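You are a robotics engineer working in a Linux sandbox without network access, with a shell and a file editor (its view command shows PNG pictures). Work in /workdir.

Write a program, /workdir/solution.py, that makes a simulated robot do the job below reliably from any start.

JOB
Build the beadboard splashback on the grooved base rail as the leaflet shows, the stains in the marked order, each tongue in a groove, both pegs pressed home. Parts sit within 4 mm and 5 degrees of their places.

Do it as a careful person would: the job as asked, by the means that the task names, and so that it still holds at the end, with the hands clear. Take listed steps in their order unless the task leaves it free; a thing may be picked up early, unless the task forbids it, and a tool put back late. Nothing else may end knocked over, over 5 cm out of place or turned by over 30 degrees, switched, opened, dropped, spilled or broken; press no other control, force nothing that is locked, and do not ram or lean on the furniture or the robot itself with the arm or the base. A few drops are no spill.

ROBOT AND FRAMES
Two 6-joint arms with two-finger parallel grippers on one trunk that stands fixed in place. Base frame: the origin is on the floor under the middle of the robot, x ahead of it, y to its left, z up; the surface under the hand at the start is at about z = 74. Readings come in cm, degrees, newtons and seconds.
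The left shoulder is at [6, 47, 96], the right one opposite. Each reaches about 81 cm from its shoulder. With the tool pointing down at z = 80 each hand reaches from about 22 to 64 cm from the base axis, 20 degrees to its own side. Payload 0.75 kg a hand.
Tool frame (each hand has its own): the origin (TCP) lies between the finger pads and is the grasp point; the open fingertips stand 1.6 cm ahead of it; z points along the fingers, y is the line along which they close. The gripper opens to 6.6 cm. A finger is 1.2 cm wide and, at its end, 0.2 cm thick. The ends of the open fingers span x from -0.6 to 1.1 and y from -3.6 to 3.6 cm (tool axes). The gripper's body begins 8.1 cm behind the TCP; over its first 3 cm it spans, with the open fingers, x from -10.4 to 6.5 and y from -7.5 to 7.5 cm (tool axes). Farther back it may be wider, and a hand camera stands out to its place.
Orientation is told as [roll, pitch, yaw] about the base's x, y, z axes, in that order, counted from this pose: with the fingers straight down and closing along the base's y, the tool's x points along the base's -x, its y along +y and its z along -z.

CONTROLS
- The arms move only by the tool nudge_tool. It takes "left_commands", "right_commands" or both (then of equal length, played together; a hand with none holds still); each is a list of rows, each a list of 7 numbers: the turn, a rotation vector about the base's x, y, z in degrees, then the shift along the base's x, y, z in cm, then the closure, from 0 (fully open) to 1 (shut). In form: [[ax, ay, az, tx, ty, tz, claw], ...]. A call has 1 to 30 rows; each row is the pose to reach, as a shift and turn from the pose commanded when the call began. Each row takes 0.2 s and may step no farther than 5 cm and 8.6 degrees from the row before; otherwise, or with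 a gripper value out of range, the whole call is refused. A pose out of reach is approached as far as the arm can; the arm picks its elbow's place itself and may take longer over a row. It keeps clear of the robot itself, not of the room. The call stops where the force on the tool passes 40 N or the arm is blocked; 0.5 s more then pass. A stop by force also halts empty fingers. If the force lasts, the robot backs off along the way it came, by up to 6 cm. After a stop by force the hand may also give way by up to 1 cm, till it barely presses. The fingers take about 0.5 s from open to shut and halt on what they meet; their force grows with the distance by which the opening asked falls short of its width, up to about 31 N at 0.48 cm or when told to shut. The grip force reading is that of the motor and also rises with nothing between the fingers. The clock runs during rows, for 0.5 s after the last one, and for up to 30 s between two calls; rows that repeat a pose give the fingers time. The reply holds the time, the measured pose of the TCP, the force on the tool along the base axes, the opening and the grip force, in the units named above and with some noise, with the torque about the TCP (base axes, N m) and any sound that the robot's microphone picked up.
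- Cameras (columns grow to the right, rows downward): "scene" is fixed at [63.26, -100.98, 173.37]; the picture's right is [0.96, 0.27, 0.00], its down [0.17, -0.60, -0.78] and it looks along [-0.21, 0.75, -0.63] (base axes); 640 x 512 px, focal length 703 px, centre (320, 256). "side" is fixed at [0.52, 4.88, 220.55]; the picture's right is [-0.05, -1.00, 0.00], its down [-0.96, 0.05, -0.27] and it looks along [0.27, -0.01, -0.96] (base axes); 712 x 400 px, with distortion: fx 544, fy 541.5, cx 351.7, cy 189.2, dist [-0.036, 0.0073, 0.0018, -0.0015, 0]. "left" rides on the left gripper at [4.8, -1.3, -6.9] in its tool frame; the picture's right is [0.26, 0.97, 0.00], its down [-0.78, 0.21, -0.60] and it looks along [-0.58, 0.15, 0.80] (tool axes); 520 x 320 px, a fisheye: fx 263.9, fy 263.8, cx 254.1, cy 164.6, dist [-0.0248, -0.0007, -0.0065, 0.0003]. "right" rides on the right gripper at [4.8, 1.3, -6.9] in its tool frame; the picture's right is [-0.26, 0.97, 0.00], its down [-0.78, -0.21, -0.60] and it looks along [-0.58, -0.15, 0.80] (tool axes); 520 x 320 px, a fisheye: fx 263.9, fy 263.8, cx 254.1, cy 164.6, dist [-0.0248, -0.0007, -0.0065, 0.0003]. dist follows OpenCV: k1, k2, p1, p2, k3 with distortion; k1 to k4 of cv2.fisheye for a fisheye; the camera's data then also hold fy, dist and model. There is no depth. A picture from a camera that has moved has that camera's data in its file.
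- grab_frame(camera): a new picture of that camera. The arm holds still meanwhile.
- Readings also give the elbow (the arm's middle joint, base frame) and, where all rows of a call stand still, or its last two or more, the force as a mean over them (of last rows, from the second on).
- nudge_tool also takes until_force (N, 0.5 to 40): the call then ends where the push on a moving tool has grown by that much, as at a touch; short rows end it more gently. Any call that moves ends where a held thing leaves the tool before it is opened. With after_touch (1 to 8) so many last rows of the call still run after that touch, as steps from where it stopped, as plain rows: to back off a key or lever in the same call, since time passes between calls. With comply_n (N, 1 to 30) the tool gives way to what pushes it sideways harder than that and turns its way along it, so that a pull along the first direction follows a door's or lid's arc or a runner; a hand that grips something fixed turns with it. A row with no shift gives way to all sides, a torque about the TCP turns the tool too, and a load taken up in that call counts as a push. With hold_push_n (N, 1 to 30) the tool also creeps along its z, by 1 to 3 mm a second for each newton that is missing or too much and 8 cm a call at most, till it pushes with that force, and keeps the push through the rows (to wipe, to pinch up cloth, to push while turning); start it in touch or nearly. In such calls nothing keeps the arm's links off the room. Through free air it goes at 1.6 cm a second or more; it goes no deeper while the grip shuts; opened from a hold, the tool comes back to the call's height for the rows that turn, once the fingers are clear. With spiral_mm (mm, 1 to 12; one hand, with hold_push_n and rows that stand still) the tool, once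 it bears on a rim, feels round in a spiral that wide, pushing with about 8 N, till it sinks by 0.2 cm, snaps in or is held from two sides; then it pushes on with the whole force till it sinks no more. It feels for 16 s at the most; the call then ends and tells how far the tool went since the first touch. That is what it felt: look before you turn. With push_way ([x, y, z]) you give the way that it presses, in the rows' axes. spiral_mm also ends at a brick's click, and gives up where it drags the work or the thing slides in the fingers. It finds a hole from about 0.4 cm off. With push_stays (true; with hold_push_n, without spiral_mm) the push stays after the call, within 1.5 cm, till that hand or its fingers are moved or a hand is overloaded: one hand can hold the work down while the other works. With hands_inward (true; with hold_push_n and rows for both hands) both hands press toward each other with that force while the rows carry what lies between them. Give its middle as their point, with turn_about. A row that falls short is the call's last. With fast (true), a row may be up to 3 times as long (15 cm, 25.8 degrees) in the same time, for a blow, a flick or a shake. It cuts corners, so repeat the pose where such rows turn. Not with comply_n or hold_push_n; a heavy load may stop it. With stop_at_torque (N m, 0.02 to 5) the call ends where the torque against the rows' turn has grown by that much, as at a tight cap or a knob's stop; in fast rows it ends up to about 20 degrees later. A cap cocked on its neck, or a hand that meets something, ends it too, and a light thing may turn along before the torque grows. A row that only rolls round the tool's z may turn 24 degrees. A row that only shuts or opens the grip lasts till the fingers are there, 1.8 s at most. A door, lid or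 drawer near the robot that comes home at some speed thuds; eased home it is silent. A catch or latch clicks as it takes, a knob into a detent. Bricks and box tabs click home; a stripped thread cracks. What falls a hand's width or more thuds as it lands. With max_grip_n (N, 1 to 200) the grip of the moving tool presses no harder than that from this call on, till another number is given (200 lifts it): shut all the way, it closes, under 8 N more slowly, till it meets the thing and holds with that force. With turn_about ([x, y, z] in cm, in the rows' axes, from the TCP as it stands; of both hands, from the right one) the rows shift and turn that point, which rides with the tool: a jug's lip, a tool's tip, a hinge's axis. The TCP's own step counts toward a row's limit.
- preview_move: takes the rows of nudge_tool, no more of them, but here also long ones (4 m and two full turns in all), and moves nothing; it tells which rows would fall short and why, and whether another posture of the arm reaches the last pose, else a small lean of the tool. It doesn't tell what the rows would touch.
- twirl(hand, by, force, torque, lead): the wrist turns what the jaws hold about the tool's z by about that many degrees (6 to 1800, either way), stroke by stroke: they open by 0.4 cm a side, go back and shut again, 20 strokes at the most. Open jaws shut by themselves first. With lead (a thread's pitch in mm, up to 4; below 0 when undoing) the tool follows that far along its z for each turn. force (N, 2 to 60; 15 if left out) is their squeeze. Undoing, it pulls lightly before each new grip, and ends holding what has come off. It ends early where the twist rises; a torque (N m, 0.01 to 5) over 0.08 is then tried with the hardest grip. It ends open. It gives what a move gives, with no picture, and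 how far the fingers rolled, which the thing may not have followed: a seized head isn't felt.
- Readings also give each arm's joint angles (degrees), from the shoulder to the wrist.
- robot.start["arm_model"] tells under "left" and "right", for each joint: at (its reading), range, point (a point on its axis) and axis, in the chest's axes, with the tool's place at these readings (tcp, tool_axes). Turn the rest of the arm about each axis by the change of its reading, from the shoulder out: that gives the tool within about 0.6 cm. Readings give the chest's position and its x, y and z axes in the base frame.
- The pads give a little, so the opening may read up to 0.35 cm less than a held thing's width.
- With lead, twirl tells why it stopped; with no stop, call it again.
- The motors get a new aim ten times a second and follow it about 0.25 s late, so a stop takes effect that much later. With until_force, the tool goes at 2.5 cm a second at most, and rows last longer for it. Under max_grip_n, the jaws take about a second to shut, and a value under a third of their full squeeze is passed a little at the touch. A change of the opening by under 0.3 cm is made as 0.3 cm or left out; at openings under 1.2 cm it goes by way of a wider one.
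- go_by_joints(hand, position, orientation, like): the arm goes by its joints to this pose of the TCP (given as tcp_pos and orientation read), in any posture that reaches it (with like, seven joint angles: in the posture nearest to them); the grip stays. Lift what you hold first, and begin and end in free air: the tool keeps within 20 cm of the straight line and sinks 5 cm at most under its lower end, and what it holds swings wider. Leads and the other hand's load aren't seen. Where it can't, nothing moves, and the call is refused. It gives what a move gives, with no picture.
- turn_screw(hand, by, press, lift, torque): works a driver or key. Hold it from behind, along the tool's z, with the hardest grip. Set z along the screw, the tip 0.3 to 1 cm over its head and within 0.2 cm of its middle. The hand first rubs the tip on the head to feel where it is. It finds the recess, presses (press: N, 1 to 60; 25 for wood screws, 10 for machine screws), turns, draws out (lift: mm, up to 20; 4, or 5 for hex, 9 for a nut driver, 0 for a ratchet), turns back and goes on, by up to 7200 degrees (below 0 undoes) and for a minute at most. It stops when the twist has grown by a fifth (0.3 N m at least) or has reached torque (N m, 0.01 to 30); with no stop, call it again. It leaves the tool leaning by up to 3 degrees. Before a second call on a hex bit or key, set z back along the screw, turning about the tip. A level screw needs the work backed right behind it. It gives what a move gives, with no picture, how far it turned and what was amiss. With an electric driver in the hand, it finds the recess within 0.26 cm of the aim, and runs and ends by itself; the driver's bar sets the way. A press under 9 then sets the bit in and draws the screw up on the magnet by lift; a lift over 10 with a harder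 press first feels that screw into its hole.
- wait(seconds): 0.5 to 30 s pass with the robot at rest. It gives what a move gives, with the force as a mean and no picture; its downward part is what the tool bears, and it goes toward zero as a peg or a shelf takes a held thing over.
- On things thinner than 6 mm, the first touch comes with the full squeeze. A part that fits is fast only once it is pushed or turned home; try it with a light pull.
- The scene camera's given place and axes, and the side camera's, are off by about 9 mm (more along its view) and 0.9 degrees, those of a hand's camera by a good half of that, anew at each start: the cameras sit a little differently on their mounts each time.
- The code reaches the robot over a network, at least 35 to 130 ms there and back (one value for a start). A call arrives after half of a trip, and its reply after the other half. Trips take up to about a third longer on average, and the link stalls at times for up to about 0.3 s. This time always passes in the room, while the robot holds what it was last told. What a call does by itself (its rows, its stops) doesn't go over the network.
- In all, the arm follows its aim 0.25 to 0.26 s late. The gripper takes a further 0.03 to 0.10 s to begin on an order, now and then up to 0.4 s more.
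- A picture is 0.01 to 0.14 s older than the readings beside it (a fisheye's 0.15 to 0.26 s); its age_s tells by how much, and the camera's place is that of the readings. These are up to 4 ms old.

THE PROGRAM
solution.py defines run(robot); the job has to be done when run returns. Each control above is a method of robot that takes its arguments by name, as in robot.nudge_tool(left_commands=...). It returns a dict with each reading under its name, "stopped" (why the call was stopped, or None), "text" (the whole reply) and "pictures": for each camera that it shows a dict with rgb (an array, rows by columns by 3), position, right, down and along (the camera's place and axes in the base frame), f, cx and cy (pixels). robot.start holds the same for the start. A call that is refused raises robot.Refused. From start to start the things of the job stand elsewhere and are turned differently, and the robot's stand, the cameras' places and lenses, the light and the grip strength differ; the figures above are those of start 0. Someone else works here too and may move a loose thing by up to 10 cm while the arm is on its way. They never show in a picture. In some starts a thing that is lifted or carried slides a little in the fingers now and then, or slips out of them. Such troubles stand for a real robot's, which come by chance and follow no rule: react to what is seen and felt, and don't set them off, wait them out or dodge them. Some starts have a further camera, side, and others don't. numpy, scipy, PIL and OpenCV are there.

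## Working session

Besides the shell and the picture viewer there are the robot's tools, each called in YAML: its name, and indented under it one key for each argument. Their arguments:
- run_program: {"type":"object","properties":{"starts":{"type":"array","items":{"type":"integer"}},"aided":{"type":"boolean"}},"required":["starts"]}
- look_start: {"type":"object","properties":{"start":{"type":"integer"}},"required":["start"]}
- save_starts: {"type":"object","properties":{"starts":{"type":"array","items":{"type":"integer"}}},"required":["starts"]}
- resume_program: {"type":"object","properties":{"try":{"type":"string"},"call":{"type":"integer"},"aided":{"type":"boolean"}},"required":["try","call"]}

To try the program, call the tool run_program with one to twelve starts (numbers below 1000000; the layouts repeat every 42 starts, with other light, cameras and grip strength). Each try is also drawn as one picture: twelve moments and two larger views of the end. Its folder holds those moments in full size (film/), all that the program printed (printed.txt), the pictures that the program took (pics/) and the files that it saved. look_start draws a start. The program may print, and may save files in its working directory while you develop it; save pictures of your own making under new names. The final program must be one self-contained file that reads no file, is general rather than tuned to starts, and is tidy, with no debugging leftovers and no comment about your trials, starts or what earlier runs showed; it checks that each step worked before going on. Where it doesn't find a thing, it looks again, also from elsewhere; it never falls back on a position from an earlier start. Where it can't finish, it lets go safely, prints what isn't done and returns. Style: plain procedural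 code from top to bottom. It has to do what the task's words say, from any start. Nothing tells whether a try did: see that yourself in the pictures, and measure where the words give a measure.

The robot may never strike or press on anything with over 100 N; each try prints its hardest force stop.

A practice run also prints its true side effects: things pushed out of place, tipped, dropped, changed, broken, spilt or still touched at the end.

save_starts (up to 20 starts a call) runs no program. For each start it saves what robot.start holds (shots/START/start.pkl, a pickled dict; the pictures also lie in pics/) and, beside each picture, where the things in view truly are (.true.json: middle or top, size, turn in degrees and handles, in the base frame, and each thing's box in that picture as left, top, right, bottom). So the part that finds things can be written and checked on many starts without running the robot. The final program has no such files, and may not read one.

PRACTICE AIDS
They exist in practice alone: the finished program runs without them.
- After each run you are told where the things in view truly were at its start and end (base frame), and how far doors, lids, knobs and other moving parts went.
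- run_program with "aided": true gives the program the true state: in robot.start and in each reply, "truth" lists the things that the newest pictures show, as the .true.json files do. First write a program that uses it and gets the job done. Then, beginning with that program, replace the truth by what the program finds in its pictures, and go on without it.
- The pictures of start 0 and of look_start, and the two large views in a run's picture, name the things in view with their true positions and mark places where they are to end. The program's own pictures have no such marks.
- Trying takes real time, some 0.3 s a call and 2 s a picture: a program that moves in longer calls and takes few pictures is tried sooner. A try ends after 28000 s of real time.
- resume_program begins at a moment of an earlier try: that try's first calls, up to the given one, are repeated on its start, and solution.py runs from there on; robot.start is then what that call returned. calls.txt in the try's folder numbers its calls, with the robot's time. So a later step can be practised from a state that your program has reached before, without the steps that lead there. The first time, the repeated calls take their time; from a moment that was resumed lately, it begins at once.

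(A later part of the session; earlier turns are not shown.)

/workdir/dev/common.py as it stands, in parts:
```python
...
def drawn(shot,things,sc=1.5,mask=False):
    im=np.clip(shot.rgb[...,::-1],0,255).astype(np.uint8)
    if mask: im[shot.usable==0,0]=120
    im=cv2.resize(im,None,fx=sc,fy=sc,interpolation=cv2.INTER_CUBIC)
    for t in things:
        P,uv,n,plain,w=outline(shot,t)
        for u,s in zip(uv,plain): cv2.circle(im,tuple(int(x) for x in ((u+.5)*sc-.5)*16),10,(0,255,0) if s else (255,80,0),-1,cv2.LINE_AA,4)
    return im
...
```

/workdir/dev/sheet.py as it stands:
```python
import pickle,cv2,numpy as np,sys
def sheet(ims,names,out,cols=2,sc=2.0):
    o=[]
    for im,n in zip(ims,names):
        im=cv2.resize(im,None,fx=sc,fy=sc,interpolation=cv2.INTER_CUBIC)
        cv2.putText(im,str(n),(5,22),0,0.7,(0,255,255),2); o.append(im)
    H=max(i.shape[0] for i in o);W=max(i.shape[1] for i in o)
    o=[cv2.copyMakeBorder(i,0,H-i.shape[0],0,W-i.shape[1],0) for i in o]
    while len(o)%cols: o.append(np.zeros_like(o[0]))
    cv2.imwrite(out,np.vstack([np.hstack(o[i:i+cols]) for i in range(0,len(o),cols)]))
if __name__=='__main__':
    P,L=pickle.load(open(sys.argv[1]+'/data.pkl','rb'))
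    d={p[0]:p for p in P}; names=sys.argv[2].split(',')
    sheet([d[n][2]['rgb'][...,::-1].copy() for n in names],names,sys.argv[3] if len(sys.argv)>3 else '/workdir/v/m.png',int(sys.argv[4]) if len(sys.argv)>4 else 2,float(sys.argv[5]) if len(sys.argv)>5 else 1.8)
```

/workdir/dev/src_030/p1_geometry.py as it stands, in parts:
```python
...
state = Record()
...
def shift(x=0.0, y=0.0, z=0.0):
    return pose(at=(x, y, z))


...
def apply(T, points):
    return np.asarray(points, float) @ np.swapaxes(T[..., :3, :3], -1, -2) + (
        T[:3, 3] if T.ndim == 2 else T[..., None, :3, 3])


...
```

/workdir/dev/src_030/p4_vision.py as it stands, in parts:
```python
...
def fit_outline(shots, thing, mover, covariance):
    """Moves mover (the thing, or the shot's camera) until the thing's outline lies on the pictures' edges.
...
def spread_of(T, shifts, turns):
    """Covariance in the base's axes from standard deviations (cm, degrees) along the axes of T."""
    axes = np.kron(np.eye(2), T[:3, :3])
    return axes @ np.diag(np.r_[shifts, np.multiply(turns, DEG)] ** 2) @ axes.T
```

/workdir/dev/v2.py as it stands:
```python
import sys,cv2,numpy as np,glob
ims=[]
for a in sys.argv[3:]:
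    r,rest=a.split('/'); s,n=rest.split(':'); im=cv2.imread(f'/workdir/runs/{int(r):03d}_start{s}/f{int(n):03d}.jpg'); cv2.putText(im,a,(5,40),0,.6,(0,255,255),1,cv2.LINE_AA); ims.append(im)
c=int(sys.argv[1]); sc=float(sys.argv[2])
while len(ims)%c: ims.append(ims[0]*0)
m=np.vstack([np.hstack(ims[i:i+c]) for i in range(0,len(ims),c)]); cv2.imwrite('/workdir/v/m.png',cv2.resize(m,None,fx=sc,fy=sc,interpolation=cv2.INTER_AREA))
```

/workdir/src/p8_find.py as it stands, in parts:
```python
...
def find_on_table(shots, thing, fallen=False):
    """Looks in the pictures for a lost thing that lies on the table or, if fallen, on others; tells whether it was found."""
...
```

```bash
cd /workdir; cat src/p6_motion.py; cat src/p4_vision.py
```

```text
# ---------------------------------------------------------------- room to move

FINGER_TAPER = np.array([(-7.5, -3, 3, 2.8), (-5.5, -2.7, 2.7, 2.6), (-2.5, -1.6, 1.7, 2.0), (1.6, -0.25, 0.9, 0.25)])
AMPLE = 3.0
TABLE_HALF_WIDTH = 60.0
ROBOT_STAND = Record(boxes=np.array([[(-20, -58, 70), (18.2, 58, 83.2)]]))


def hand_balls(arm, opening):
    """Balls (x, y, z, radius) in the tool's frame that cover the hand."""
    balls = [(4.8, -1.3 * arm.side, -6.9, 2.2), (0, 0, -12, 4.4), (0, 0, -16, 4.4), (0, 0, -20, 4.4)]
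    for z in (1.6, 0.7, -0.3, -1.4, -2.5, -4, -5.5, -7):
        low, high, thick = (np.interp(z, FINGER_TAPER[:, 0], FINGER_TAPER[:, k]) for k in (1, 2, 3))
        balls += [(x, side * (opening / 2 + y), z, 0) for x in np.linspace(low, high, 2 if z > -2 else 3)
                  for y in (0, thick) for side in (-1, 1)]
    return np.r_[balls, grid([-1.6, 1.6], np.linspace(-6.2, 6.2, 6), [-9.2], [2]),
                 grid([-8.8, -6.8, -4.6], [-0.9, 0.9], [-11.4, -9.1], [2.1])]


def hand_shape(arm, opening):
    half, camera = opening / 2, -1.3 * arm.side
    return Record(boxes=np.array([(-1.4, 1.5, -half - 1.4, half + 1.4, -1, 1.6),
                                  (-2.7, 2.7, -half - 2.6, half + 2.6, -7.5, -1), (-3, 3, -7.5, 7.5, -11, -7.5),
                                  (-3.6, 3.6, -3.6, 3.6, -23, -8), (-10.4, -3, -2.3, 2.3, -13, -7.5),
                                  (3, 6.5, camera - 1.6, camera + 1.6, -9, -5.3)]).reshape(-1, 3, 2).transpose(0, 2, 1))


def body_of(arm):
    """The hand, forearm and upper arm as things."""
    frames = true_links(arm, arm.joints)
    limb = Record(boxes=np.array([[(-4, -4, -3), (4.5, 4, 33)]]))
    return [Record(T=frames[6], shape=hand_shape(arm, arm.width)), Record(T=frames[2], shape=limb),
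            Record(T=frames[1] @ spin(1, arm.crank), shape=limb)]


def other(arm):
    return state.arms[arm is state.arms[0]]


def room(points, radii, things):
    """For each set of balls (sets by balls by 3), their least distance from the things, up to AMPLE."""
    least = np.full(len(points), AMPLE)
    for thing in things:
        boxes = thing.shape.boxes
        low, high = boxes[:, 0].min(0), boxes[:, 1].max(0)
        extent = abs(thing.T[:3, :3]) @ (high - low) / 2 + AMPLE
        sets, balls = np.nonzero((abs(points - apply(thing.T, (low + high) / 2)) < extent + radii[:, None]).all(2))
        local = apply(inv(thing.T), points[sets, balls])[:, None]
        beyond = np.maximum(boxes[:, 0] - local, local - boxes[:, 1])
        distance = norm(np.maximum(beyond, 0), axis=2) + np.minimum(beyond.max(2), 0)
        np.minimum.at(least, sets, distance.min(1) - radii[balls])
    return least


def clearance(arm, path, opening, things, carried=()):
    """The least distance of the arm, and of points that it carries, pose by pose: from the things, and from the table."""
    frames = true_links(arm, path)
    hand, fore = hand_balls(arm, opening), grid([0], [0], np.arange(2, 29, 4), [4.2])
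    hand = np.r_[hand, np.c_[np.reshape(carried, (-1, 3)), np.zeros(len(carried))]]
    points = np.concatenate([apply(frames[6], hand[:, :3]), apply(frames[2], fore[:, :3])], 1)
    radii = np.r_[hand[:, 3], fore[:, 3]]
    sideways = abs((points[:, :len(hand)] - state.fixture.T[:3, 3]) @ state.fixture.T[:3, 0]) + hand[:, 3]
    stand = Record(T=base_error(arm, arm.corrections), shape=ROBOT_STAND)
    return np.array([np.minimum(room(points, radii, [*things, stand]), TABLE_HALF_WIDTH - sideways.max(1)),
                     (points[..., 2] - radii).min(1) - TABLE + 0.2])


def free_way(arm, path, opening=0.0):
    """Clearance along a path for the arm as it is now (or opened wider), with what it holds, from everything else."""
    carried = apply(arm.grip, arm.held.shape.skin) if arm.held else ()
    return clearance(arm, path, max(arm.width, opening), obstacles(arm.held) + body_of(other(arm)), carried).min(0)


def joint_line(corners):
    """Joint readings along straight lines through the corners, at most some 2 cm apart at the hand."""
    counts = np.ceil(abs(np.diff(corners, axis=0)) @ [60, 55, 45, 25, 30, 12] / 2).astype(int)
    return np.concatenate([np.linspace(a, b, count, endpoint=False)
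                           for a, b, count in zip(corners, corners[1:], counts)] + [corners[-1:], corners[-1:]])


def ways_out(arm, u):
    """The joint readings u, and those from which the tool is drawn back or up by a few cm with the most room."""
    tool = true_links(arm, u)[-1]
    moves = grid((-7, 0, 7), (-7, 0, 7), (0, 5, 10)) - 3 * tool[:3, 2]
    outs = solve(arm, np.array([shift(*move) @ tool for move in moves]))
    outs = outs[np.isfinite(strain(outs)) & (abs(outs - u).max(1) < 45 * DEG)]
    least = sum(free_way(arm, u + share * (outs - u)) for share in (0.25, 0.5, 1)) if len(outs) else []
    return np.r_[[u], outs[np.argsort(least)[:-4:-1]]]


def find_route(arm, goal):
    """A short path of joint readings to goal that keeps clear of everything, or None."""
    random = np.random.default_rng(1)
    start = arm.joints
    ends = free_way(arm, np.array([start, goal]))
    if ends[1] < min(ends[0], 0) - 0.5:
        return None
    exits, entries = ways_out(arm, start), ways_out(arm, goal)
    routes = [np.array([start, a, b, goal]) for a in exits for b in entries]
    for size in np.geomspace(0.15, 1.2, 400):
        a, b = random.choice(exits), random.choice(entries)
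        vias = a + np.sort(random.uniform(-0.1, 1.1, (2, 1)), 0) * (b - a)
        vias += size * (random.normal(size=(2, 6)) * [0.3, 0.25, 0.3, 0.4, 0.4, 0.4] + [0, -0.4, 0.1, 0, 0, 0])
        routes.append(np.r_[[start, a], np.clip(vias, JOINT_LOW + 0.05, JOINT_HIGH - 0.05), [b, goal]])
    tight = None
    for corners in sorted(routes, key=lambda c: norm(np.diff(c, axis=0) * [3, 3, 2, 1, 1, 1], axis=1).sum()):
        path = joint_line(corners)
        steps = np.arange(len(path))
        ample, least = (np.minimum(most, np.minimum(ends[0] + growth * steps, ends[1] + growth * steps[::-1]) - 0.3)
                        for most, growth in ((2.2, 0.2), (1.0, 0.05)))
        need = least if tight is None else ample
        if (free_way(arm, path[::5]) >= need[::5]).all():
            free = free_way(arm, path)
            if (free >= ample).all():
                return path
            if tight is None and (free >= least).all():
                tight = path
    return tight


# ---------------------------------------------------------------- moving

class Setback(Exception):
    """Raised when a step has not gone as planned and has to be begun anew."""


def take_in(reply):
    """Notes a reply's readings, and moves what is held along with the hands."""
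    for arm in state.arms:
        take_reading(arm, reply)
        if arm.held:
            arm.held.T = tool_pose(arm) @ arm.grip


def send(arms, paths, touching=False):
    """One call that takes the arms through joint readings, a row each."""
    commands, ends = {}, []
    for arm, path in zip(arms, paths):
        if not np.isfinite(path).all():
            raise Setback("a pose is out of reach")
        origin, slack, rows = links(arm, arm.command)[-1], arm.slack, []
        for before, u in zip(np.r_[[arm.aim], path], path):
            slack = np.clip(slack + (u - before) / (0.1 * DEG), -1, 1)
            command = u + lag(arm, u, slack)
            move = gap(links(arm, command)[-1], origin)
            rows.append([*(move[3:] / DEG).tolist(), *move[:3].tolist(), 1 - arm.opening / OPENING])
        commands[arm.name + "_commands"] = rows
        ends.append((path[-1], command, slack))
    reply = state.robot.nudge_tool(**commands)
    take_in(reply)
    fell_short = False
    for arm, end in zip(arms, ends):
        arm.aim, arm.command, arm.slack = end
        far_off = not touching and abs(arm.joints - arm.aim).max() > 3 * DEG
        if reply["stopped"] or far_off:
            arm.slack = np.zeros(6)
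            arm.aim, arm.command = arm.joints, arm.joints + lag(arm, arm.joints, arm.slack)
        elif not touching:
            arm.command += 0.5 * (arm.joints - arm.aim)
        fell_short |= far_off
    for arm in arms:
        if arm.held and arm.opening == 0 and arm.width < 0.25:
            raise Setback(f"the {arm.held.kind} slipped out of the fingers")
    if (reply["stopped"] or fell_short) and not touching:
        raise Setback("the arm did not get where it was sent")
    return reply


def glide(arms, paths, pace=3.0, touching=False):
    """Takes the arms along paths of joint readings, easing in and out, at most pace cm a row."""
    paths = [np.r_[[arm.aim], path] for arm, path in zip(arms, paths)]
    if not np.isfinite(paths).all():
        raise Setback("a pose is out of reach")
    steps = []
    for arm, path in zip(arms, paths):
        tools = links(arm, path)[-1]
        moves = np.array([gap(B, A) for A, B in zip(tools, tools[1:])])
        steps += [norm(moves[:, :3], axis=1) / pace, norm(moves[:, 3:], axis=1) / (1.9 * DEG * pace),
                  abs(np.diff(path, axis=0)).max(1) / (2.5 * DEG * pace)]
    progress = np.r_[0, np.cumsum(np.max(steps, 0) + 1e-6)]
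    calls = int(np.ceil(progress[-1] / 22))
    for call in range(calls):
        share = np.linspace(0, 1, 2 + int(1.3 * progress[-1] / calls))[1:]
        marks = (call + 0.5 * share + 0.25 * (1 - np.cos(np.pi * share))) * progress[-1] / calls
        reply = send(arms, [np.stack([np.interp(marks, progress, u) for u in path.T], 1) for path in paths], touching)
    return reply


def resting_joints(arm):
    return np.array([-18 * arm.side, -8, 85, 0, 85, 0]) * DEG


def travel(arm, goal):
    """Takes the arm through free air to these joint readings; if need be, empty hands go up and aside first."""
    if not np.isfinite(goal).all():
        raise Setback("a pose is out of reach")
    path = find_route(arm, goal)
    for mover in (other(arm), arm):
        if path is None and not (mover.held and mover is not arm):
            aside = find_route(mover, resting_joints(mover))
            if aside is not None:
                glide([mover], [aside[1:]])
                path = find_route(arm, goal)
    if path is None:
        raise Setback(f"the {arm.name} arm finds no free way")
    glide([arm], [path[1:]])


def rest(arm):
    """Takes the arm up and aside."""
    if abs(arm.joints - resting_joints(arm)).max() > 3 * DEG:
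        travel(arm, resting_joints(arm))


def aimed_pose(arm):
    return true_links(arm, arm.aim)[-1]


def straight(arms, goals, pace=1.0, touching=False):
    """Moves the tools along straight lines to their goals."""
    count = max(len(between(aimed_pose(arm), goal)) for arm, goal in zip(arms, goals))
    lines = [np.array([nudged(aimed_pose(arm), f * gap(goal, aimed_pose(arm))) for f in np.linspace(0, 1, count)[1:]])
             for arm, goal in zip(arms, goals)]
    return glide(arms, [solve(arm, line) for arm, line in zip(arms, lines)], pace, touching)


def touch_table(arm):
    """Lowers the fingertips, which are just over the table, onto it, and takes the pressure off them again."""
    straight([arm], [shift(z=-0.3) @ aimed_pose(arm)], 0.3, touching=True)
    arm.aim, arm.slack = arm.joints, np.zeros(6)
    send([arm], [arm.aim[None]], touching=True)


def set_fingers(arms, opening):
    if any(arm.opening != opening for arm in arms):
        for arm in arms:
            arm.opening = opening
        send(arms, [arm.aim[None] for arm in arms], touching=True)


# ---------------------------------------------------------------- pictures

def project(lens, points):
    """Pixels of points given in the camera's frame."""
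    x, y, z = points[..., 0], points[..., 1], points[..., 2]
    k = lens.get("dist")
    if lens.get("model") == "fisheye":
        radius = np.hypot(x, y) + 1e-9
        angle = np.minimum(np.arctan2(radius, z), 1.5)
        scale = angle * np.polyval([*k[3::-1], 1], angle ** 2) / radius
        x, y = x * scale, y * scale
    else:
        x, y = x / np.maximum(z, 1), y / np.maximum(z, 1)
        if k is not None:
            r2 = np.minimum(x * x + y * y, 2)
            scale = np.polyval([k[4], k[1], k[0], 1], r2)
            x, y = (x * scale + 2 * k[2] * x * y + k[3] * (r2 + 2 * x * x),
                    y * scale + 2 * k[3] * x * y + k[2] * (r2 + 2 * y * y))
    return np.stack([lens["f"] * x + lens["cx"], lens.get("fy", lens["f"]) * y + lens["cy"]], -1)


def pixels(shot, points):
    return project(shot.lens, (points - shot.T[:3, 3]) @ shot.T[:3, :3])


def sample(image, uv):
    """Bilinear values of a picture at pixels uv; zero outside it."""
    flat = uv.reshape(-1, 2).astype(np.float32)
    padded = np.pad(flat, ((0, 512 - len(flat) % 512), (0, 0))).reshape(-1, 512, 2)
    values = cv2.remap(image, padded, None, cv2.INTER_LINEAR).reshape((-1,) + image.shape[2:])
    return values[:len(flat)].reshape(uv.shape[:-1] + image.shape[2:])


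def grey_gains(rgb):
    """Channel gains that make the picture's commonest tint, that of the table, neutral."""
    small = cv2.resize(rgb.astype(np.float32), None, fx=0.25, fy=0.25, interpolation=cv2.INTER_AREA).reshape(-1, 3)
    small = small[(small.min(1) > 35) & (small.max(1) < 170)]
    tints = np.log(small[:, [0, 2]] / small[:, [1]])
    centre = np.zeros(2)
    for width in (0.12, 0.08, 0.05, 0.04, 0.03, 0.03):
        weights = np.exp(-((tints - centre) ** 2).sum(1) / (2 * width ** 2)) + 1e-9
        centre = weights @ tints / weights.sum()
    return np.exp([-centre[0], 0, -centre[1]]).astype(np.float32)


def camera_pose(picture):
    turn = Rotation.from_matrix(np.array([picture["right"], picture["down"], picture["along"]]).T)
    return pose(turn.as_matrix(), picture["position"])


def make_shot(picture, gains):
    """A picture with its camera's pose, colour features, and how much each pixel looks like wood."""
    rgb = picture["rgb"].astype(np.float32) * gains
    soft = cv2.GaussianBlur(rgb, (0, 0), 1.0)
    warmth = (soft[..., 0] - soft[..., 2]) / (soft.sum(2) + 40)
    mix = np.array([[1 / 3, 1 / 3, 1 / 3], [1.5, 0, -1.5], [-0.5, 1, -0.5]], np.float32)
    sharp = np.zeros(warmth.shape, np.uint8)
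    sharp[3:-3, 3:-3] = 1
    if picture.get("model") == "fisheye":
        rows, columns = np.indices(warmth.shape)
        sharp[np.hypot(columns - picture["cx"], rows - picture["cy"]) > 0.96 * picture["f"]] = 0
    shot = Record(lens={k: v for k, v in picture.items() if k != "rgb"}, T=camera_pose(picture), rgb=soft, sharp=sharp,
                  features=cv2.GaussianBlur(rgb, (0, 0), 0.6) @ mix.T, wood=np.clip((warmth - 0.02) / 0.05, 0, 1))
    sort_pixels(shot, np.zeros(warmth.shape, bool))
    return shot


def sort_pixels(shot, robot):
    """Finds the table's brightness, how unlike the table each pixel is, and which pixels can be used.

    Those that may show the robot cannot; for edges, only those are left out that are as dark and grey as it is.
    """
    grey = shot.rgb.mean(2)
    shot.usable = shot.sharp * ~robot
    spots = apply(state.fixture.T, grid(np.arange(-30, 30.1), np.arange(-22, 12.1), [0]))
    uv = pixels(shot, spots[in_view(shot, spots)])
    greys = sample(grey, uv)[sample(shot.wood, uv) < 0.2]
    shot.level = level = np.percentile(greys, 60) if len(greys) > 25 else 110.0
    bright = (grey - min(1.4 * level, 0.55 * level + 115)) / min(0.3 * level, 0.3 * (255 - level))
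    shot.solid = np.maximum(shot.wood, np.clip(bright, 0, 1)).astype(np.float32)
    dull = (robot & (shot.wood < 0.5) & (grey < 0.9 * level)).astype(np.uint8)
    shot.for_edges = shot.sharp * (cv2.dilate(cv2.erode(dull, np.ones((3, 3), np.uint8)), np.ones((7, 7), np.uint8)) == 0)


def solids(things):
    """All boxes of these things: inverse poses, centres, half sizes."""
    boxes = [(inv(t.T), box.mean(0), (box[1] - box[0]) / 2) for t in things for box in t.shape.boxes]
    return [np.array(column) for column in zip(*boxes)]


def first_hit(origin, rays, things):
    """How far along each ray (in lengths of the ray) the first of the things is met; infinite if none."""
    if not things:
        return np.full(len(rays), np.inf)
    inverses, centres, halves = solids(things)
    start = (inverses[:, :3, :3] @ origin + inverses[:, :3, 3] - centres)[..., None]
    way = inverses[:, :3, :3] @ rays.T + 1e-9
    middle, half = -start / way, halves[..., None] / abs(way)
    near, far = (middle - half).max(1), (middle + half).min(1)
    return np.where((near < far) & (near > 0), near, np.inf).min(0)


def in_view(shot, points, for_edges=False):
    usable = sample(shot.for_edges if for_edges else shot.usable, pixels(shot, points))
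    return (usable > 0) & ((points - shot.T[:3, 3]) @ shot.T[:3, 2] > 1)


def outline(shot, thing):
    """The visible points of a thing's outline: place, pixel, outward normal, whether the table is behind, weight."""
    eye = shot.T[:3, 3]
    S = thing.shape.samples @ thing.T[:3, :3].T
    S[:, 0] += thing.T[:3, 3]
    facing = np.einsum("nij,nj->ni", S[:, 2:], eye - S[:, 0]) > 0
    S = S[facing[:, 0] != facing[:, 1]]
    S = S[in_view(shot, S[:, 0], for_edges=True)]
    points, runs = S[:, 0], S[:, 1]
    outward = unit(np.cross(runs, points - eye))
    outward *= np.sign((outward * (S[:, 2] + S[:, 3])).sum(1))[:, None]
    uv = pixels(shot, points)
    along = (pixels(shot, points + 0.1 * runs) - uv) * 10
    normals = unit(along[:, ::-1] * [1, -1])
    normals *= np.sign(((pixels(shot, points + 0.05 * outward) - uv) * normals).sum(1))[:, None]
    distance = norm(points - eye, axis=1)
    others = obstacles(thing) + [thing]
    clear = first_hit(eye, points + 0.07 * unit(S[:, 2] + S[:, 3]) - eye, others) > 1 - 0.02 / distance
    clear &= norm(along, axis=1) * distance / shot.lens["f"] > 0.15 * norm(runs, axis=1)
    beside = points + outward * (2.5 * distance / shot.lens["f"])[:, None] - eye
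    clear &= np.isinf(first_hit(eye, beside, [thing])) | (thing.kind == "fixture")
    ground = apply(inv(state.fixture.T), eye + beside * ((TABLE - eye[2]) / np.minimum(beside[:, 2], -1e-6))[:, None])
    plain = np.isinf(first_hit(eye, beside, others)) & (abs(ground[:, 0]) < 48) & (abs(ground[:, 1] + 2) < 24)
    weights = np.minimum(norm(along, axis=1) / 4, 1)
    return points[clear], uv[clear], normals[clear], plain[clear], weights[clear]


def edge_profiles(shot, uv, normals, plain, offsets):
    """Along each normal: the picture's gradient, and how much it looks like a thing's outline (0 to 1)."""
    line = uv[:, None] + offsets[None, :, None] * normals[:, None]
    across, along = normals[:, None], normals[:, None, ::-1] * [1, -1]
    change = sum(sample(shot.features, line - across / 2 + k * along) -
                 sample(shot.features, line + across / 2 + k * along) for k in (-0.8, 0.8)) / 2
    gradient = norm(change, axis=2)
    solid, wood = (np.clip(1.6 * (sample(image, line - 2.5 * across) - sample(image, line + 2.5 * across)), 0, 1)
                   for image in (shot.solid, shot.wood))
    likeness = gradient ** 2 / (gradient ** 2 + 50) * np.where(plain[:, None], solid, 0.3 + 0.5 * wood)
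    return gradient, likeness * sample(shot.for_edges, line)


def edge_rows(shot, points, uv, normals, centre):
    """How far each outline point moves along its normal, in pixels, for a small shift and turn about centre."""
    slope = np.stack([((pixels(shot, points + 0.01 * e) - uv) * normals).sum(1) / 0.01 for e in np.eye(3)], 1)
    return np.c_[slope, np.cross(points - centre, slope)]


def best_guess(rows, likeness, weights, offsets, mean, covariance):
    """The shift and turn, drawn about mean, that lays the outline best on the edges."""
    random = np.random.default_rng(len(rows))
    step = offsets[1] - offsets[0]
    centre, spread, stiffness = mean, covariance, inv(covariance)
    for _ in range(7):
        blur = max(1.0, 0.25 * np.sqrt(np.mean(((rows @ spread) * rows).sum(1))))
        table = cv2.GaussianBlur(likeness.astype(np.float32), (0, 0), blur / step, sigmaY=0.01,
                                 borderType=cv2.BORDER_CONSTANT) * (weights * blur)[:, None]
        guesses = centre + random.normal(size=(700, 6)) @ np.linalg.cholesky(spread).T
        columns = np.clip(np.rint((guesses @ rows.T - offsets[0]) / step), 0, len(offsets) - 1).astype(int)
        scores = table[np.arange(len(rows)), columns].sum(1)
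        scores -= 0.004 * weights.sum() * (((guesses - mean) @ stiffness) * (guesses - mean)).sum(1)
        best = guesses[np.argsort(-scores)[:35]]
        centre, spread = best.mean(0), 0.9 * np.cov(best.T) + 0.1 * spread
    return centre


def fit_outline(shots, thing, mover, covariance):
    """Moves mover (the thing, or the shot's camera) until the thing's outline lies on the pictures' edges.

    Returns the share of the outline that found an edge, its length, and the normal equations of the edges.
    """
    sign = 1 if mover is thing else -1
    expected, stiffness = mover.T.copy(), inv(covariance)
    result = Record(share=0.0, length=0.0, H=np.zeros((6, 6)), g=np.zeros(6))
    for stage, reach in enumerate((None, None, 4.0, 2.5, 2.0)):
        seen = [(shot, *outline(shot, thing)) for shot in shots]
        seen = [entry for entry in seen if len(entry[1])]
        if sum(len(entry[1]) for entry in seen) < 8:
            return result
        rows = sign * np.concatenate([edge_rows(s, P, uv, n, mover.T[:3, 3]) for s, P, uv, n, _, _ in seen])
        weights = np.concatenate([entry[5] for entry in seen])
        if reach is None:
            spread = covariance * (1.0, 0.15)[stage]
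            doubt = np.sqrt(np.mean(((rows @ spread) * rows).sum(1)))
            if doubt < 1.2:
                continue
            offsets = np.linspace(-1, 1, 81) * min(3.5 * doubt + 3, 70)
        else:
            offsets = np.arange(-reach - 0.5, reach + 0.6, 0.5)
        profiles = [edge_profiles(s, uv, n, plain, offsets) for s, _, uv, n, plain, _ in seen]
        gradient, likeness = (np.concatenate(column) for column in zip(*profiles))
        if reach is None:
            mover.T = nudged(mover.T, best_guess(rows, likeness, weights, offsets, np.zeros(6), spread))
            continue
        peaks = (gradient[:, 1:-1] >= gradient[:, :-2]) & (gradient[:, 1:-1] > gradient[:, 2:])
        merit = peaks * likeness[:, 1:-1] * np.sqrt(gradient[:, 1:-1]) * np.exp(-(offsets[1:-1] / reach) ** 2)
        index, column = np.arange(len(rows)), merit.argmax(1) + 1
        before, peak, after = (gradient[index, column + k] for k in (-1, 0, 1))
        found = offsets[column] + np.clip(0.25 * (before - after) / np.minimum(before - 2 * peak + after, -1e-6), -1, 1)
        trust = likeness[index, column] * (merit.max(1) > 0)
        move, away = np.zeros(6), gap(mover.T, expected)
        for _ in range(5):
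            misses = rows @ move - found
            pull = weights * trust / (1 + (misses / (0.3 * reach)) ** 2) ** 2 / 0.7 ** 2
            result.H = rows.T @ (rows * pull[:, None])
            move -= np.linalg.solve(result.H + stiffness, rows.T @ (pull * misses) + stiffness @ (away + move))
        mover.T = nudged(mover.T, move)
        misses = rows @ move - found
        result.g = rows.T @ (pull * misses)
        result.length = weights.sum()
        near = abs(misses) < np.clip(0.1 * norm(rows[:, :3], axis=1), 1, 1.6)
        result.share = weights[near & (trust > 0.12)].sum() / result.length
    return result


def spread_of(T, shifts, turns):
    """Covariance in the base's axes from standard deviations (cm, degrees) along the axes of T."""
    axes = np.kron(np.eye(2), T[:3, :3])
    return axes @ np.diag(np.r_[shifts, np.multiply(turns, DEG)] ** 2) @ axes.T
```

```bash
cd /workdir; grep -l "hole \[0. 0. 0.\]" runs/*/log.txt; echo; grep -h "^\[.*inspect" runs/02[5-9]_*/log.txt runs/03*/log.txt | sed 's/.*inspect //' | tr -d '[]' | awk '{k=$1; h=$(NF-1); if(h<mn[k]) mn[k]=h; n[k]++} END{for(k in n) print k,n[k],mn[k]}'; echo; for d in runs/02[2-9]_* runs/031_*; do s=$(grep -h "!!" $d/log.txt 2>/dev/null | sed 's/ c[0-9]*\] *!! [a-z_]* [A-Za-z]* /:/; s/ \[.*//; s/^\[//' | cut -c1-44 | head -4 | tr '\n' '|'); [ -n "$s" ] && echo "$(basename $d) $s"; done | cut -c1-220
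```

```text
runs/031_start153/log.txt

cap 29 -0.01
board 364 -0.32
grooved 36 -0.08
tongued 47 -0.09
peg 65 -1.02

023_start3 340s:the board does not go in|1317s:the peg is no longer where it was|
023_start43 67s:the grooved post is no longer where it w|315s:the peg is nowhere to be seen|1548s:a board does not go onto the tongue|1917s:no grasp brings the peg to its hole|
023_start48 1048s:a board does not go onto the tongue|
023_start52 252s:the board does not go in|303s:the board does not go in|420s:the board does not go in|478s:the board does not go in|
025_start44 353s:the arm did not get where it was sent|523s:the fingers missed the peg|1939s:a peg does not go home|2003s:a peg does not go home|
025_start50 1478s:the board does not go in|1527s:the board does not go in|1816s:the peg misses its hole|1825s:the peg slipped out of the fingers|
025_start66 90s:the fingers missed the peg|269s:the arm did not get where it was sent|327s:the peg is nowhere to be seen|687s:the peg is nowhere to be seen|
025_start67 288s:the fingers missed the peg|314s:min() iterable argument is empty|
025_start74 838s:the arm did not get where it was sent|953s:row 1 steps farther than a row can; not|976s:row 1 steps farther than a row can; not|1004s:row 1 steps farther than a row can; no|
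025_start83 1263s:the peg misses its hole|1297s:the peg misses its hole|1325s:the peg is no longer where it was|1483s:the peg misses its hole|
025_start94 234s:the board does not go in|314s:the board does not go in|381s:the board does not go in|460s:the board does not go in|
026_start12 216s:the grooved post slipped out of the fin|362s:'types.SimpleNamespace' object has no a|
026_start3 444s:the grooved post slipped out of the fin|593s:'types.SimpleNamespace' object has no a|
026_start48 422s:'types.SimpleNamespace' object has no a|
026_start5 258s:the tongued post does not go in|407s:the tongued post does not go in|407s:the tongued post cannot be brought in a|499s:the tongued post does not go in|
026_start66 420s:the fingers missed the grooved post|441s:the fingers missed the grooved post|627s:'types.SimpleNamespace' object has no a|
026_start7 344s:'types.SimpleNamespace' object has no a|
026_start83 472s:'types.SimpleNamespace' object has no a|
027_start12 369s c188]   !! start_peg _Done |378s:the peg cannot be brought in as it is h|419s c226]   !! start_peg _Done |426s:the peg cannot be brought in as it is h|
027_start3 585s c243]   !! start_peg _Done |593s:the peg cannot be brought in as it is h|618s c265]   !! start_peg _Done |626s:the peg cannot be brought in as it is h|
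027_start48 336s:the fingers missed the grooved post|356s:the fingers missed the grooved post|356s:the grooved post cannot be brought in a|381s:the fingers missed the grooved post|
027_start5 260s:the grooved post is no longer where it |453s c218]   !! start_peg _Done |461s:the peg cannot be brought in as it is h|478s c234]   !! start_peg _Done |
027_start66 576s c268]   !! start_peg _Done |791s:the peg misses its hole|864s c491]   !! start_peg _Done |872s:the peg cannot be brought in as it is h|
027_start7 421s c194]   !! start_peg _Done |584s:the peg has turned in the fingers|637s c366]   !! start_peg _Done |701s c405]   !! start_peg _Done |
027_start83 495s:the fingers missed the peg|548s:no grasp brings the peg to its hole|624s c280]   !! start_peg _Done |691s c320]   !! start_peg _Done |
028_start104 711s:a board does not go onto the tongue|840s:a board jams in the slot|1470s:the arm did not get where it was sent|1502s:the arm did not get where it was sent|
028_start109 1136s:the peg is no longer where it was|1675s:no grasp brings the peg to its hole|1872s:the peg misses its hole|
028_start88 144s:the tongued post is no longer where it |511s:a board does not go onto the tongue|1376s:no grasp brings the peg to its hole|
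028_start92 163s:the board cannot be brought in as it is|654s:the arm did not get where it was sent|692s:the arm did not get where it was sent|738s:the peg slipped out of the fingers|
028_start93 1346s:the fingers missed the peg|1421s:the peg is nowhere to be seen|1493s:the peg is nowhere to be seen|1565s:the peg is nowhere to be seen|
031_start140 74s:the grooved post is no longer where it w|
031_start141 326s:the cap is nowhere to be seen|407s:the tongued post is nowhere to be seen|508s:the tongued post is nowhere to be seen|608s:the tongued post is nowhere to be seen|
031_start145 258s:the arm did not get where it was sent|1090s:the board slipped out of the fingers|1202s:the fingers missed the board|1326s:the fingers missed the board|
031_start148 192s:the peg is no longer where it was|
031_start152 296s:the peg is nowhere to be seen|321s:a peg lies where it cannot be swept fro|
031_start153 749s:a board does not go onto the tongue|855s:a board does not go onto the tongue|1829s:the peg has turned in the fingers|
031_start160 106s:the peg is no longer where it was|
031_start162 298s:the board slipped out of the fingers|352s:the board is no longer where it was|396s:a peg lies where it cannot be swept fro|
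```

```bash
cd /workdir; grep -v "fit " runs/031_start152/log.txt | tail -32 | cut -c1-170; ls runs/031_start152/*.jpg | tail -3; python3 dev/v2.py 3 0.8 31/152:21 31/152:22 31/152:23 31/152:24 31/152:25 31/152:26
```

```text
[79s c30] saved s02
[79s c30] > settle_tongue tongued post@[-10.1  -8.    1.3]
[88s c34] turned False
[88s c34] marks ['bare', 'honey', 'bare', 'honey', 'walnut', 'walnut', 'honey', 'bare', 'honey', 'bare']
[88s c34] things fixture@[-0.  0.  0.]:fixed board/honey@[-36.5 -19.7   8.5]:rack board/bare@[-34.1 -14.1   8.5]:rack board/walnut@[-36.5  -8.5   8.5]:rack board/bare@[-3
[88s c34] saved s03
[88s c34] > park_cap cap@[-12.   12.7   1.1]
[88s c34] > park_post grooved post@[ 14.3 -15.9   1.3] .
[88s c34] > lay_down grooved post@[ 14.3 -15.9   1.3] . .
[114s c35] > pick_up right grooved post@[ 14.3 -15.9   1.3] .
[125s c41]   shut [-0.07 -0.06 -0.24 -0.14  0.3  -0.08] [3.51]
[134s c47] > lay_down cap@[-12.   12.7   1.1] . .
[142s c48] > pick_up left cap@[-12.   12.7   1.1] .
[154s c54]   shut [ 0.08  0.08 -0.05  0.04  0.15  0.46] [3.56]
[167s c60] saved s04
[167s c60] > sweep_peg board/honey@[-36.5 -19.7   8.5] peg@[-22.5   4.    0.8]
[167s c60] > pick_up left board/honey@[-36.5 -19.7   8.5] .
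[180s c66]   shut [-0.04 -0.04  0.13  0.05  0.06 -0.07] [1.09]
[217s c78] > search peg@[-28.5   3.9   8.3]
[240s c86] find peg@[-28.5   3.9   8.3] False [-0.  0.  1.] [24]
[296s c111] find peg@[-28.5   3.9   8.3] False [-0.  0.  1.] [25]
[296s c111]   !! search Setback the peg is nowhere to be seen ['search:2277']
[296s c111] > recover
[296s c111] > search peg@[-28.5   3.9   8.3]
[321s c119] find peg@[-30.7   2.5   0.8] True [0. 1. 0.] [26]
[321s c119] > sweep_peg board/honey@[-25.4  15.9  15.4] peg@[-30.7   2.5   0.8]
[321s c119]   !! sweep_peg GiveUp a peg lies where it cannot be swept from ['sweep_peg:2185', 'sweeps_for:2175']
[321s c119] > free_hands
[321s c119] > set_aside board/honey@[-25.4  15.9  15.4]
[321s c119] > rack_again board/honey@[-25.4  15.9  15.4]
[359s c132]   follow True [-0.01  0.09  0.    0.11 -0.08  0.04] [ 0.2 -0.4  6. ]
[377s c139] end cpu 69.956206271 rss 347
runs/031_start152/f027.jpg
runs/031_start152/f028.jpg
runs/031_start152/f029.jpg
```

View /workdir/v/m.png

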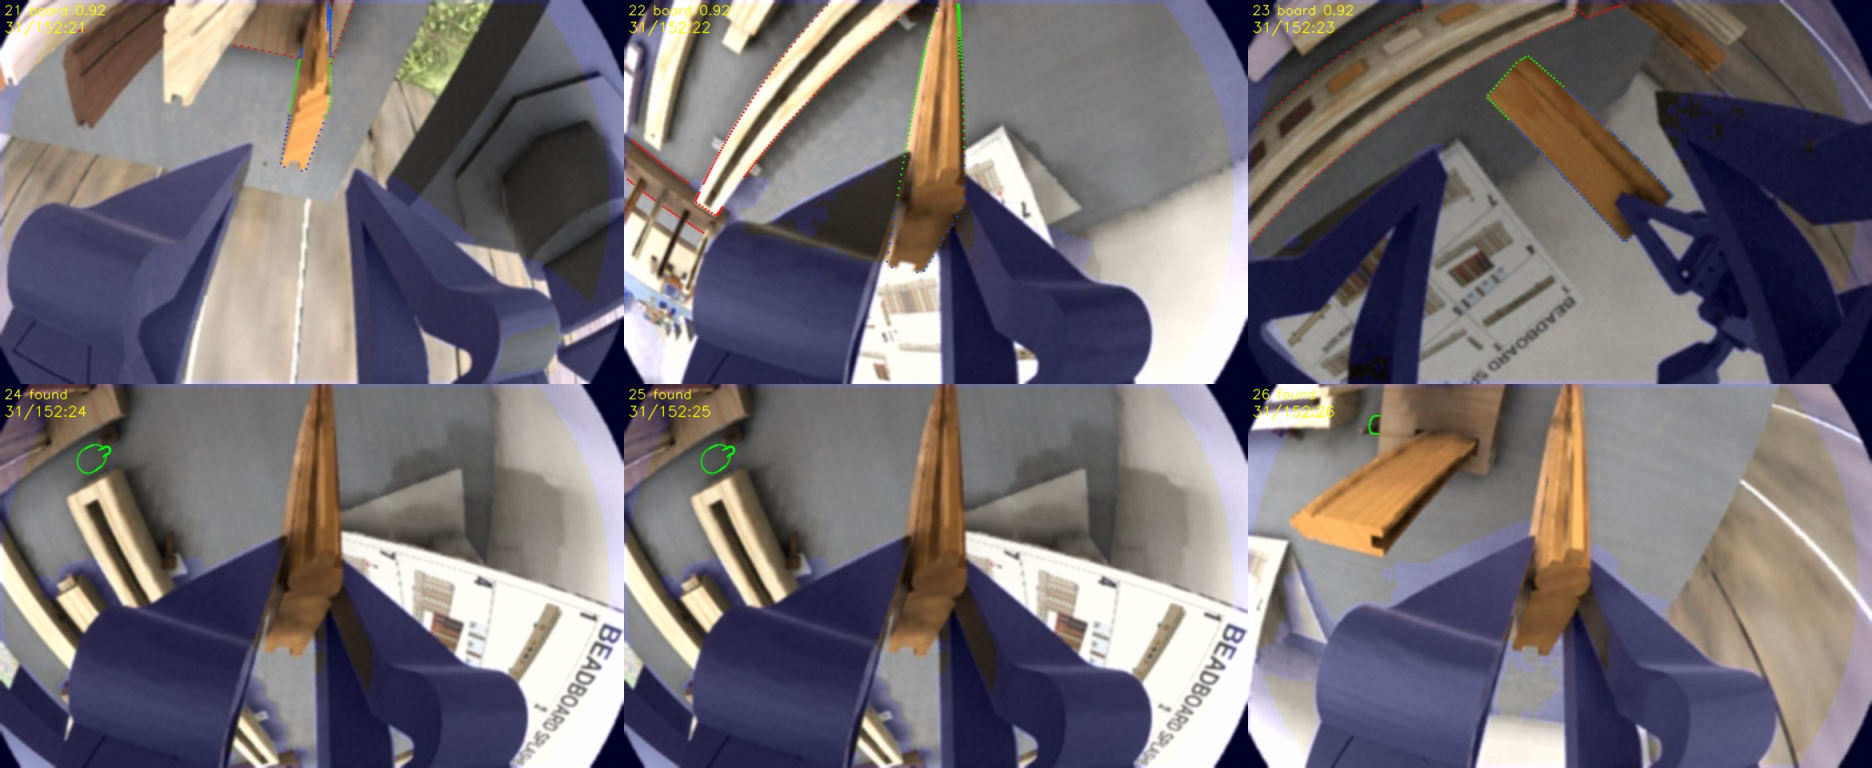

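```bash
cd /workdir; awk '/slipped out/{f=1} f' runs/031_start145/log.txt | head -70 | cut -c1-150; ls runs/031_start145/*.pkl | tr '\n' ' ' | sed 's/runs.031_start145.//g'; cat dev/t52.py | head -40; cat dev/expB.py
```

```text
[1090s c420]   !! set_board Setback the board slipped out of the fingers ['set_board:1832', 'lower_in:1703', 'hold_over:1692', 'carry_to:1661', 'trave
[1090s c420] > recover
[1093s c422] > search board/honey@[ 33.6 -13.3  15.7]
[1115s c431] find board/honey@[ 48.3 -14.    4.3] True [0.96 0.   0.27] [90]
[1115s c431] > settle_groove board/honey@[ 48.3 -14.    4.3]
[1128s c433] fit board table [91] 0.88 L86 [-0.09 -0.02  0.04 -0.14  0.11  0.07]
[1128s c433] groove 1.0 1.2518909 92
[1133s c434] > set_board board/honey@[ 48.2 -14.    4.2] 6
[1133s c434] > pick_up right board/honey@[ 48.2 -14.    4.2] .
[1157s c437] fit board table [93] 0.68 L100 [-0.05 -0.09  0.01  0.11  0.26  1.65]
[1157s c437] fit board table [94] 0.70 L101 [-0.25 -0.1   0.23  0.16 -0.08  2.04]
[1162s c440]   shut [-0.14 -0.25 -0.07 -0.04  0.16  0.03] [1.06]
[1163s c441] > hand_over right . .
[1182s c447] fit board hand [95, 96] 0.59 L169 [ 0.79 -0.11  0.04 -0.15  0.43  0.17]
[1182s c447] fit board hand [97, 98] 0.58 L169 [ 0.79 -0.11  0.12 -0.19  0.46  0.12]
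[1182s c447] fit board hand [99, 100] 0.58 L168 [ 0.79 -0.11  0.37 -0.22  0.55  0.11]
[1195s c451] fit board hand [101] 0.54 L64 [ 0.13 -0.01  0.09 -0.04 -0.22 -0.18]
[1202s c456]   !! hand_over Setback the fingers missed the board ['hand_over:1636', 'close_on:1553']
[1202s c456] > recover
[1207s c457] > set_aside board/honey@[ -3.9 -12.7  35.3]
[1207s c457] > rack_again board/honey@[ -3.9 -12.7  35.3]
[1207s c457] > hand_over right . .
[1228s c463] fit board hand [102, 103] 0.50 L165 [0.1  0.16 0.06 1.11 0.01 0.02]
[1228s c463] fit board hand [104, 105] 0.52 L157 [0.1  0.17 0.07 1.16 0.   0.04]
[1228s c463] fit board hand [106, 107] 0.62 L167 [ 0.09 -0.11 -0.07 -0.21  0.36  0.55]
[1239s c467] fit board hand [108] 0.64 L72 [-0.45  0.24 -0.02  1.33  1.06  0.23]
[1244s c470]   shut [ 0.05 -0.06 -0.04 -0.21  0.13  0.13] [1.06]
[1280s c482] fit board hand [109, 110] 0.62 L104 [-0.01 -0.09  0.04 -0.84  0.74  0.17]
[1280s c482] fit board hand [111, 112] 0.62 L103 [-0.04 -0.1   0.12 -0.61  0.12  0.2 ]
[1280s c482] fit board hand [113, 114] 0.59 L102 [-0.01 -0.09  0.28 -0.88  0.9   0.15]
[1292s c489]   follow True [ 0.    0.11  0.04  0.01 -0.15 -0.36] [-4.   3.3  2.9]
[1292s c490] fit board hand [115] 0.73 L27 [-0.08  0.   -0.01  0.37 -1.08  0.03]
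[1292s c490] fit board hand [116] 0.77 L27 [ 0.    0.   -0.06  0.06 -2.86 -0.07]
[1292s c490] fit board hand [117] 0.76 L26 [ 0.04  0.   -0.09  0.   -3.06 -0.07]
[1295s c492] > set_board board/honey@[-36.5 -19.7   8.5] 6
[1304s c493] > pick_up left board/honey@[-36.5 -19.7   8.5] .
[1318s c497] fit board rack [118] 0.45 L64 [-0.05 -0.4  -0.    1.88 -0.   -0.41]
[1326s c502]   !! pick_up Setback the fingers missed the board ['pick_up:1588', 'close_on:1553']
[1326s c502] > recover
[1331s c503] > set_board board/honey@[-36.5 -20.1   8.5] 6
[1331s c503] > pick_up left board/honey@[-36.5 -20.1   8.5] .
[1338s c505] fit board rack [119] 0.09 L63 [ 0.03 -0.23  0.01  0.22  0.02  0.01]
[1345s c510]   !! pick_up Setback the fingers missed the board ['pick_up:1588', 'close_on:1553']
[1345s c510] > recover
[1352s c511] > set_board board/honey@[-36.5 -20.1   8.5] 6
[1352s c511] > pick_up left board/honey@[-36.5 -20.1   8.5] .
[1357s c513] fit board rack [120] 0.29 L40 [-0.   -0.25  0.01  0.66  0.01 -0.22]
[1364s c518]   !! pick_up Setback the fingers missed the board ['pick_up:1588', 'close_on:1553']
[1364s c518] > recover
[1369s c519] > set_board board/honey@[-36.5 -20.1   8.5] 6
[1369s c519] > pick_up left board/honey@[-36.5 -20.1   8.5] .
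[1375s c521] fit board rack [121] 0.12 L29 [-0.01 -0.02  0.   -0.05 -0.01  0.08]
[1382s c526]   !! pick_up Setback the fingers missed the board ['pick_up:1588', 'close_on:1553']
[1382s c526] > recover
[1387s c527] > set_board board/honey@[-36.5 -20.1   8.5] 6
[1387s c527] > pick_up left board/honey@[-36.5 -20.1   8.5] .
[1395s c529] fit board rack [122] 0.38 L33 [-0.01  0.49 -0.02 -0.82  0.    0.19]
[1403s c534]   !! pick_up Setback the fingers missed the board ['pick_up:1588', 'close_on:1553']
[1403s c534] > recover
[1409s c535] > set_board board/honey@[-36.6 -19.6   8.5] 6
[1409s c535] > pick_up left board/honey@[-36.6 -19.6   8.5] .
[1417s c537] fit board rack [123] 0.11 L35 [ 0.    0.32 -0.01 -0.53  0.01  0.07]
[1424s c542]   !! pick_up Setback the fingers missed the board ['pick_up:1588', 'close_on:1553']
[1424s c542] > recover
[1430s c543] > set_board board/honey@[-36.6 -19.6   8.5] 6
[1430s c543] > pick_up left board/honey@[-36.6 -19.6   8.5] .
[1436s c545] fit board rack [124] 0.50 L59 [ 0.01 -0.47  0.01  1.01  0.04 -0.28]
[1444s c550]   !! pick_up Setback the fingers missed the board ['pick_up:1588', 'close_on:1553']
[1444s c550] > recover
[1449s c551] > set_board board/honey@[-36.5 -20.1   8.5] 6
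s01.pkl s02.pkl s03.pkl s04.pkl s05.pkl s06.pkl s07.pkl s08.pkl s09.pkl s10.pkl s11.pkl s12.pkl s13.pkl search090.pkl exec(open('/workdir/dev/common.py').read())
import re
def firsts():
    out=[]
    for d in sorted(glob.glob('/workdir/runs/030_start*')):
        L=open(d+'/log.txt').read().split('DROP')[1:]
        for blk in L:
            m=re.search(r'find (\S+)@(\[.*?\]) (\w+) (\[.*?\]) \[(\d+)\]',blk)
            if m:
                c=[f for f in glob.glob(d+'/search*.pkl') if 0<=int(m[5])-int(f[-7:-4])<=1]
                if c: out.append((c[0],m[2],m[3],m[4],'RESULT ok' in blk))
    return out
if __name__=='__main__':
  F=firsts(); part=int(sys.argv[1]); sel=sys.argv[2:]
  for k,(f,p,ok,zr,good) in enumerate(F):
    if (k%2!=part and not sel) or (sel and str(k) not in sel): continue
    s,sh,i=pickle.load(open(f,'rb')); vars(state).update(vars(s)); shots=[Record(**x) for x in sh]; t=state.things[i]
    print(k,f[18:],'old',p,ok,zr,good); t0=time.time()
    r=find_on_table(shots,t,True); print('   new',r,apply(inv(state.fixture.T),t.T[:3,3]),t.T[2,:3],f'{time.time()-t0:.0f}s',flush=True)
    im=np.hstack([drawn(x,[t],1) for x in shots]); cv2.putText(im,f'{k} {r}',(5,20),0,.7,(0,255,255),2); cv2.imwrite(f'/workdir/v/d{k:02d}.jpg',im)
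DEV.drop=False; DEV.rng=np.random.default_rng(int(_os.getcwd().split('start')[-1].split('_')[0]) if 'start' in _os.getcwd() else 0)
_travel=travel
def travel(arm,goal):
    if DEV.drop and arm.held and arm.held.kind!='peg':
        path=find_route(arm,goal)
        if path is not None and len(path)>8:
            DEV.drop=False; k=DEV.rng.integers(2,len(path)-2); glide([arm],[path[1:k+1]])
            say('DROP',_d(arm.held),arm.held.T[2,:3]); arm.opening=min(arm.width+.7,6.6); send([arm],[arm.aim[None]],True); time.sleep(1)
            say('  truth',truth_near(arm.held)); arm.opening=0; send([arm],[arm.aim[None]],True)
            return _travel(arm,goal)
    _travel(arm,goal)
TRIES=5
def build(open_steps):
    marks=take_stock(); state.things.sort(key=lambda thing:-thing.T[1,3]); out=[]
    attempt(stand_post,things_of('tongued post')[0],-1)
    index=0
    for n in range(8):
        stain=marks[n]; board=next_board(stain,n); DEV.drop=True
        try: attempt(set_board,board,index); index+=1; out.append('ok')
        except GiveUp as e:
            out.append(str(e)[:30]); as_far_as_possible(free_hands); state.things=[t for t in state.things if t is not board]
        say('RESULT',out[-1])
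        if DEV.t>1900 or sum(o!='ok' for o in out)>1: break
    print(out); DEV.bad=[]
logged('build')
```

```bash
cd /workdir; cat dev/common.py; cat > dev/t60.py <<'E'
exec(open('/workdir/dev/common.py').read())
s,sh,i=pickle.load(open('/workdir/runs/031_start145/search090.pkl','rb')); vars(state).update(vars(s)); shots=[Record(**x) for x in sh]; t=state.things[i]
r=find_on_table(shots,t,True); print(r,apply(inv(state.fixture.T),t.T[:3,3]),t.T[2,:3])
T=t.T
for a in (0,-1.5,1.5,-3,3,-4.5,4.5,-6,6):
    t.T=T@shift(z=a); f=fit_outline(shots,t,t,spread_of(t.T,(.3,.3,.8),(2,2,4))); print(a,round(f.share,2),round(f.length),(inv(T)@t.T)[:3,3])
t.T=T
cv2.imwrite('/workdir/v/m.png',np.hstack([drawn(x,[t],1) for x in shots]))
E
python3 dev/t60.py
```

```text
import pickle,json,time,sys,glob
sys.path.insert(0,'/workdir/dev')
from sheet import sheet
for f in sorted(glob.glob('/workdir/src/p*.py')): exec(compile(open(f).read(),f,'exec'))
np.set_printoptions(precision=2,suppress=True,linewidth=200)
D6=np.r_[1,1,1,1/DEG,1/DEG,1/DEG]
def drawn(shot,things,sc=1.5,mask=False):
    im=np.clip(shot.rgb[...,::-1],0,255).astype(np.uint8)
    if mask: im[shot.usable==0,0]=120
    im=cv2.resize(im,None,fx=sc,fy=sc,interpolation=cv2.INTER_CUBIC)
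    for t in things:
        P,uv,n,plain,w=outline(shot,t)
        for u,s in zip(uv,plain): cv2.circle(im,tuple(int(x) for x in ((u+.5)*sc-.5)*16),10,(0,255,0) if s else (255,80,0),-1,cv2.LINE_AA,4)
    return im
def truth_pose(x):
    n=x['name']; a=x['yaw']*DEG; c=x['centre']
    if 'board' in n: return 'board',shift(*c)@spin(2,a)
    if 'post' in n: return n,shift(*c)@spin(2,a)@spin(0,np.pi/2)@shift(-.2*(n[0]=='t'))
    if 'cap' in n: return 'cap',shift(*c)@spin(2,a)
    if 'peg' in n: return 'peg',shift(*c)@spin(2,a)@spin(0,np.pi/2)
    return None,None
def world_from_truth(tr,loose=True):
    b=np.array([x['centre'] for x in tr if 'board' in x['name']]); dx=round(b[:,0].min()-29.8); dy=round(b[:,1].max()-35.5)
    state.things=[]; state.fixture=add_thing('fixture',shift(49.5+dx,-1+dy,74)@spin(2,-np.pi/2),'fixed')
    for x in tr:
        k,T=truth_pose(x)
        if k and (loose or k=='board'): add_thing(k,T,'rack' if k=='board' else 'table').stain=x['name'].split()[0]
    return dx,dy
def truth_of(s): return json.load(open(f'/workdir/shots/{s}/pics/000_side.true.json'))['things']
def fake_world(s):
    st=pickle.load(open(f'/workdir/shots/{s}/start.pkl','rb'))
    state.arms=[make_arm(st,h) for h in('left','right')]
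    for a in state.arms:
        begin_calibration(a,st['pictures'][a.name]); a.joints=a.aim=np.array([-8*a.side,-5,85,0,85,0])*DEG
    return world_from_truth(truth_of(s))
def gname(g):
    z=g.G[:3,2]; t=np.degrees(np.arctan2(z[1-g.closing],-z[2])); return f"{'EF'[g.closing]}z{(g.G[2,3]):.0f}t{t:.0f}"

def load_survey(f):
    d=pickle.load(open(f,'rb')); place_fixture(d['fixture']); shots=[]
    for r in d['rec']:
        s=make_shot(r['pic'],r['gains']); s.T=r['T']; hide(s,r['usable']==0); s.share=r['share']; s.rec=r; shots.append(s)
    return d,shots
SURVEYS=sorted(glob.glob('/workdir/runs/*/survey.pkl'))
from PIL import Image
def load_pic(f):
    p=json.load(open(f[:-4]+'.json')); p['rgb']=np.array(Image.open(f).convert('RGB')); return p
def load_st(f):
    s,n=pickle.load(open(f,'rb')); vars(state).update(vars(s))
    for t in state.things: t.shape=SHAPES[t.kind]
def pic_files(d):
    calls=[l.split() for l in open(f'/workdir/runs/{d}/calls.txt') if l[0].isdigit()]; out={}; k=0
    for c in calls:
        k+=1
        if c[-1]=='grab_frame': out[int(c[0])]=None
    fs=sorted([f for f in glob.glob(f'/workdir/runs/{d}/pics/*.png') if not f.split('/')[-1].startswith('000')],key=lambda f:int(f.split('/')[-1].split('_')[0]))
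    return dict(zip(list(out)[::-1],fs[::-1]))
True [ 48.27 -13.98   4.29] [0.96 0.   0.27]
0 0.82 135 [ 0.06 -0.01  0.47]
-1.5 0.78 118 [ 0.05 -0.   -0.46]
1.5 0.85 159 [ 0.03 -0.    1.61]
-3 0.7 86 [ 0.04  0.01 -2.96]
3 0.94 202 [ 0.01 -0.    3.85]
-4.5 0.62 68 [ 0.04  0.02 -4.49]
4.5 0.94 202 [ 0.02 -0.    3.87]
-6 0.21 26 [-0.   -0.04 -5.85]
6 0.74 249 [-0.01 -0.    6.08]
```

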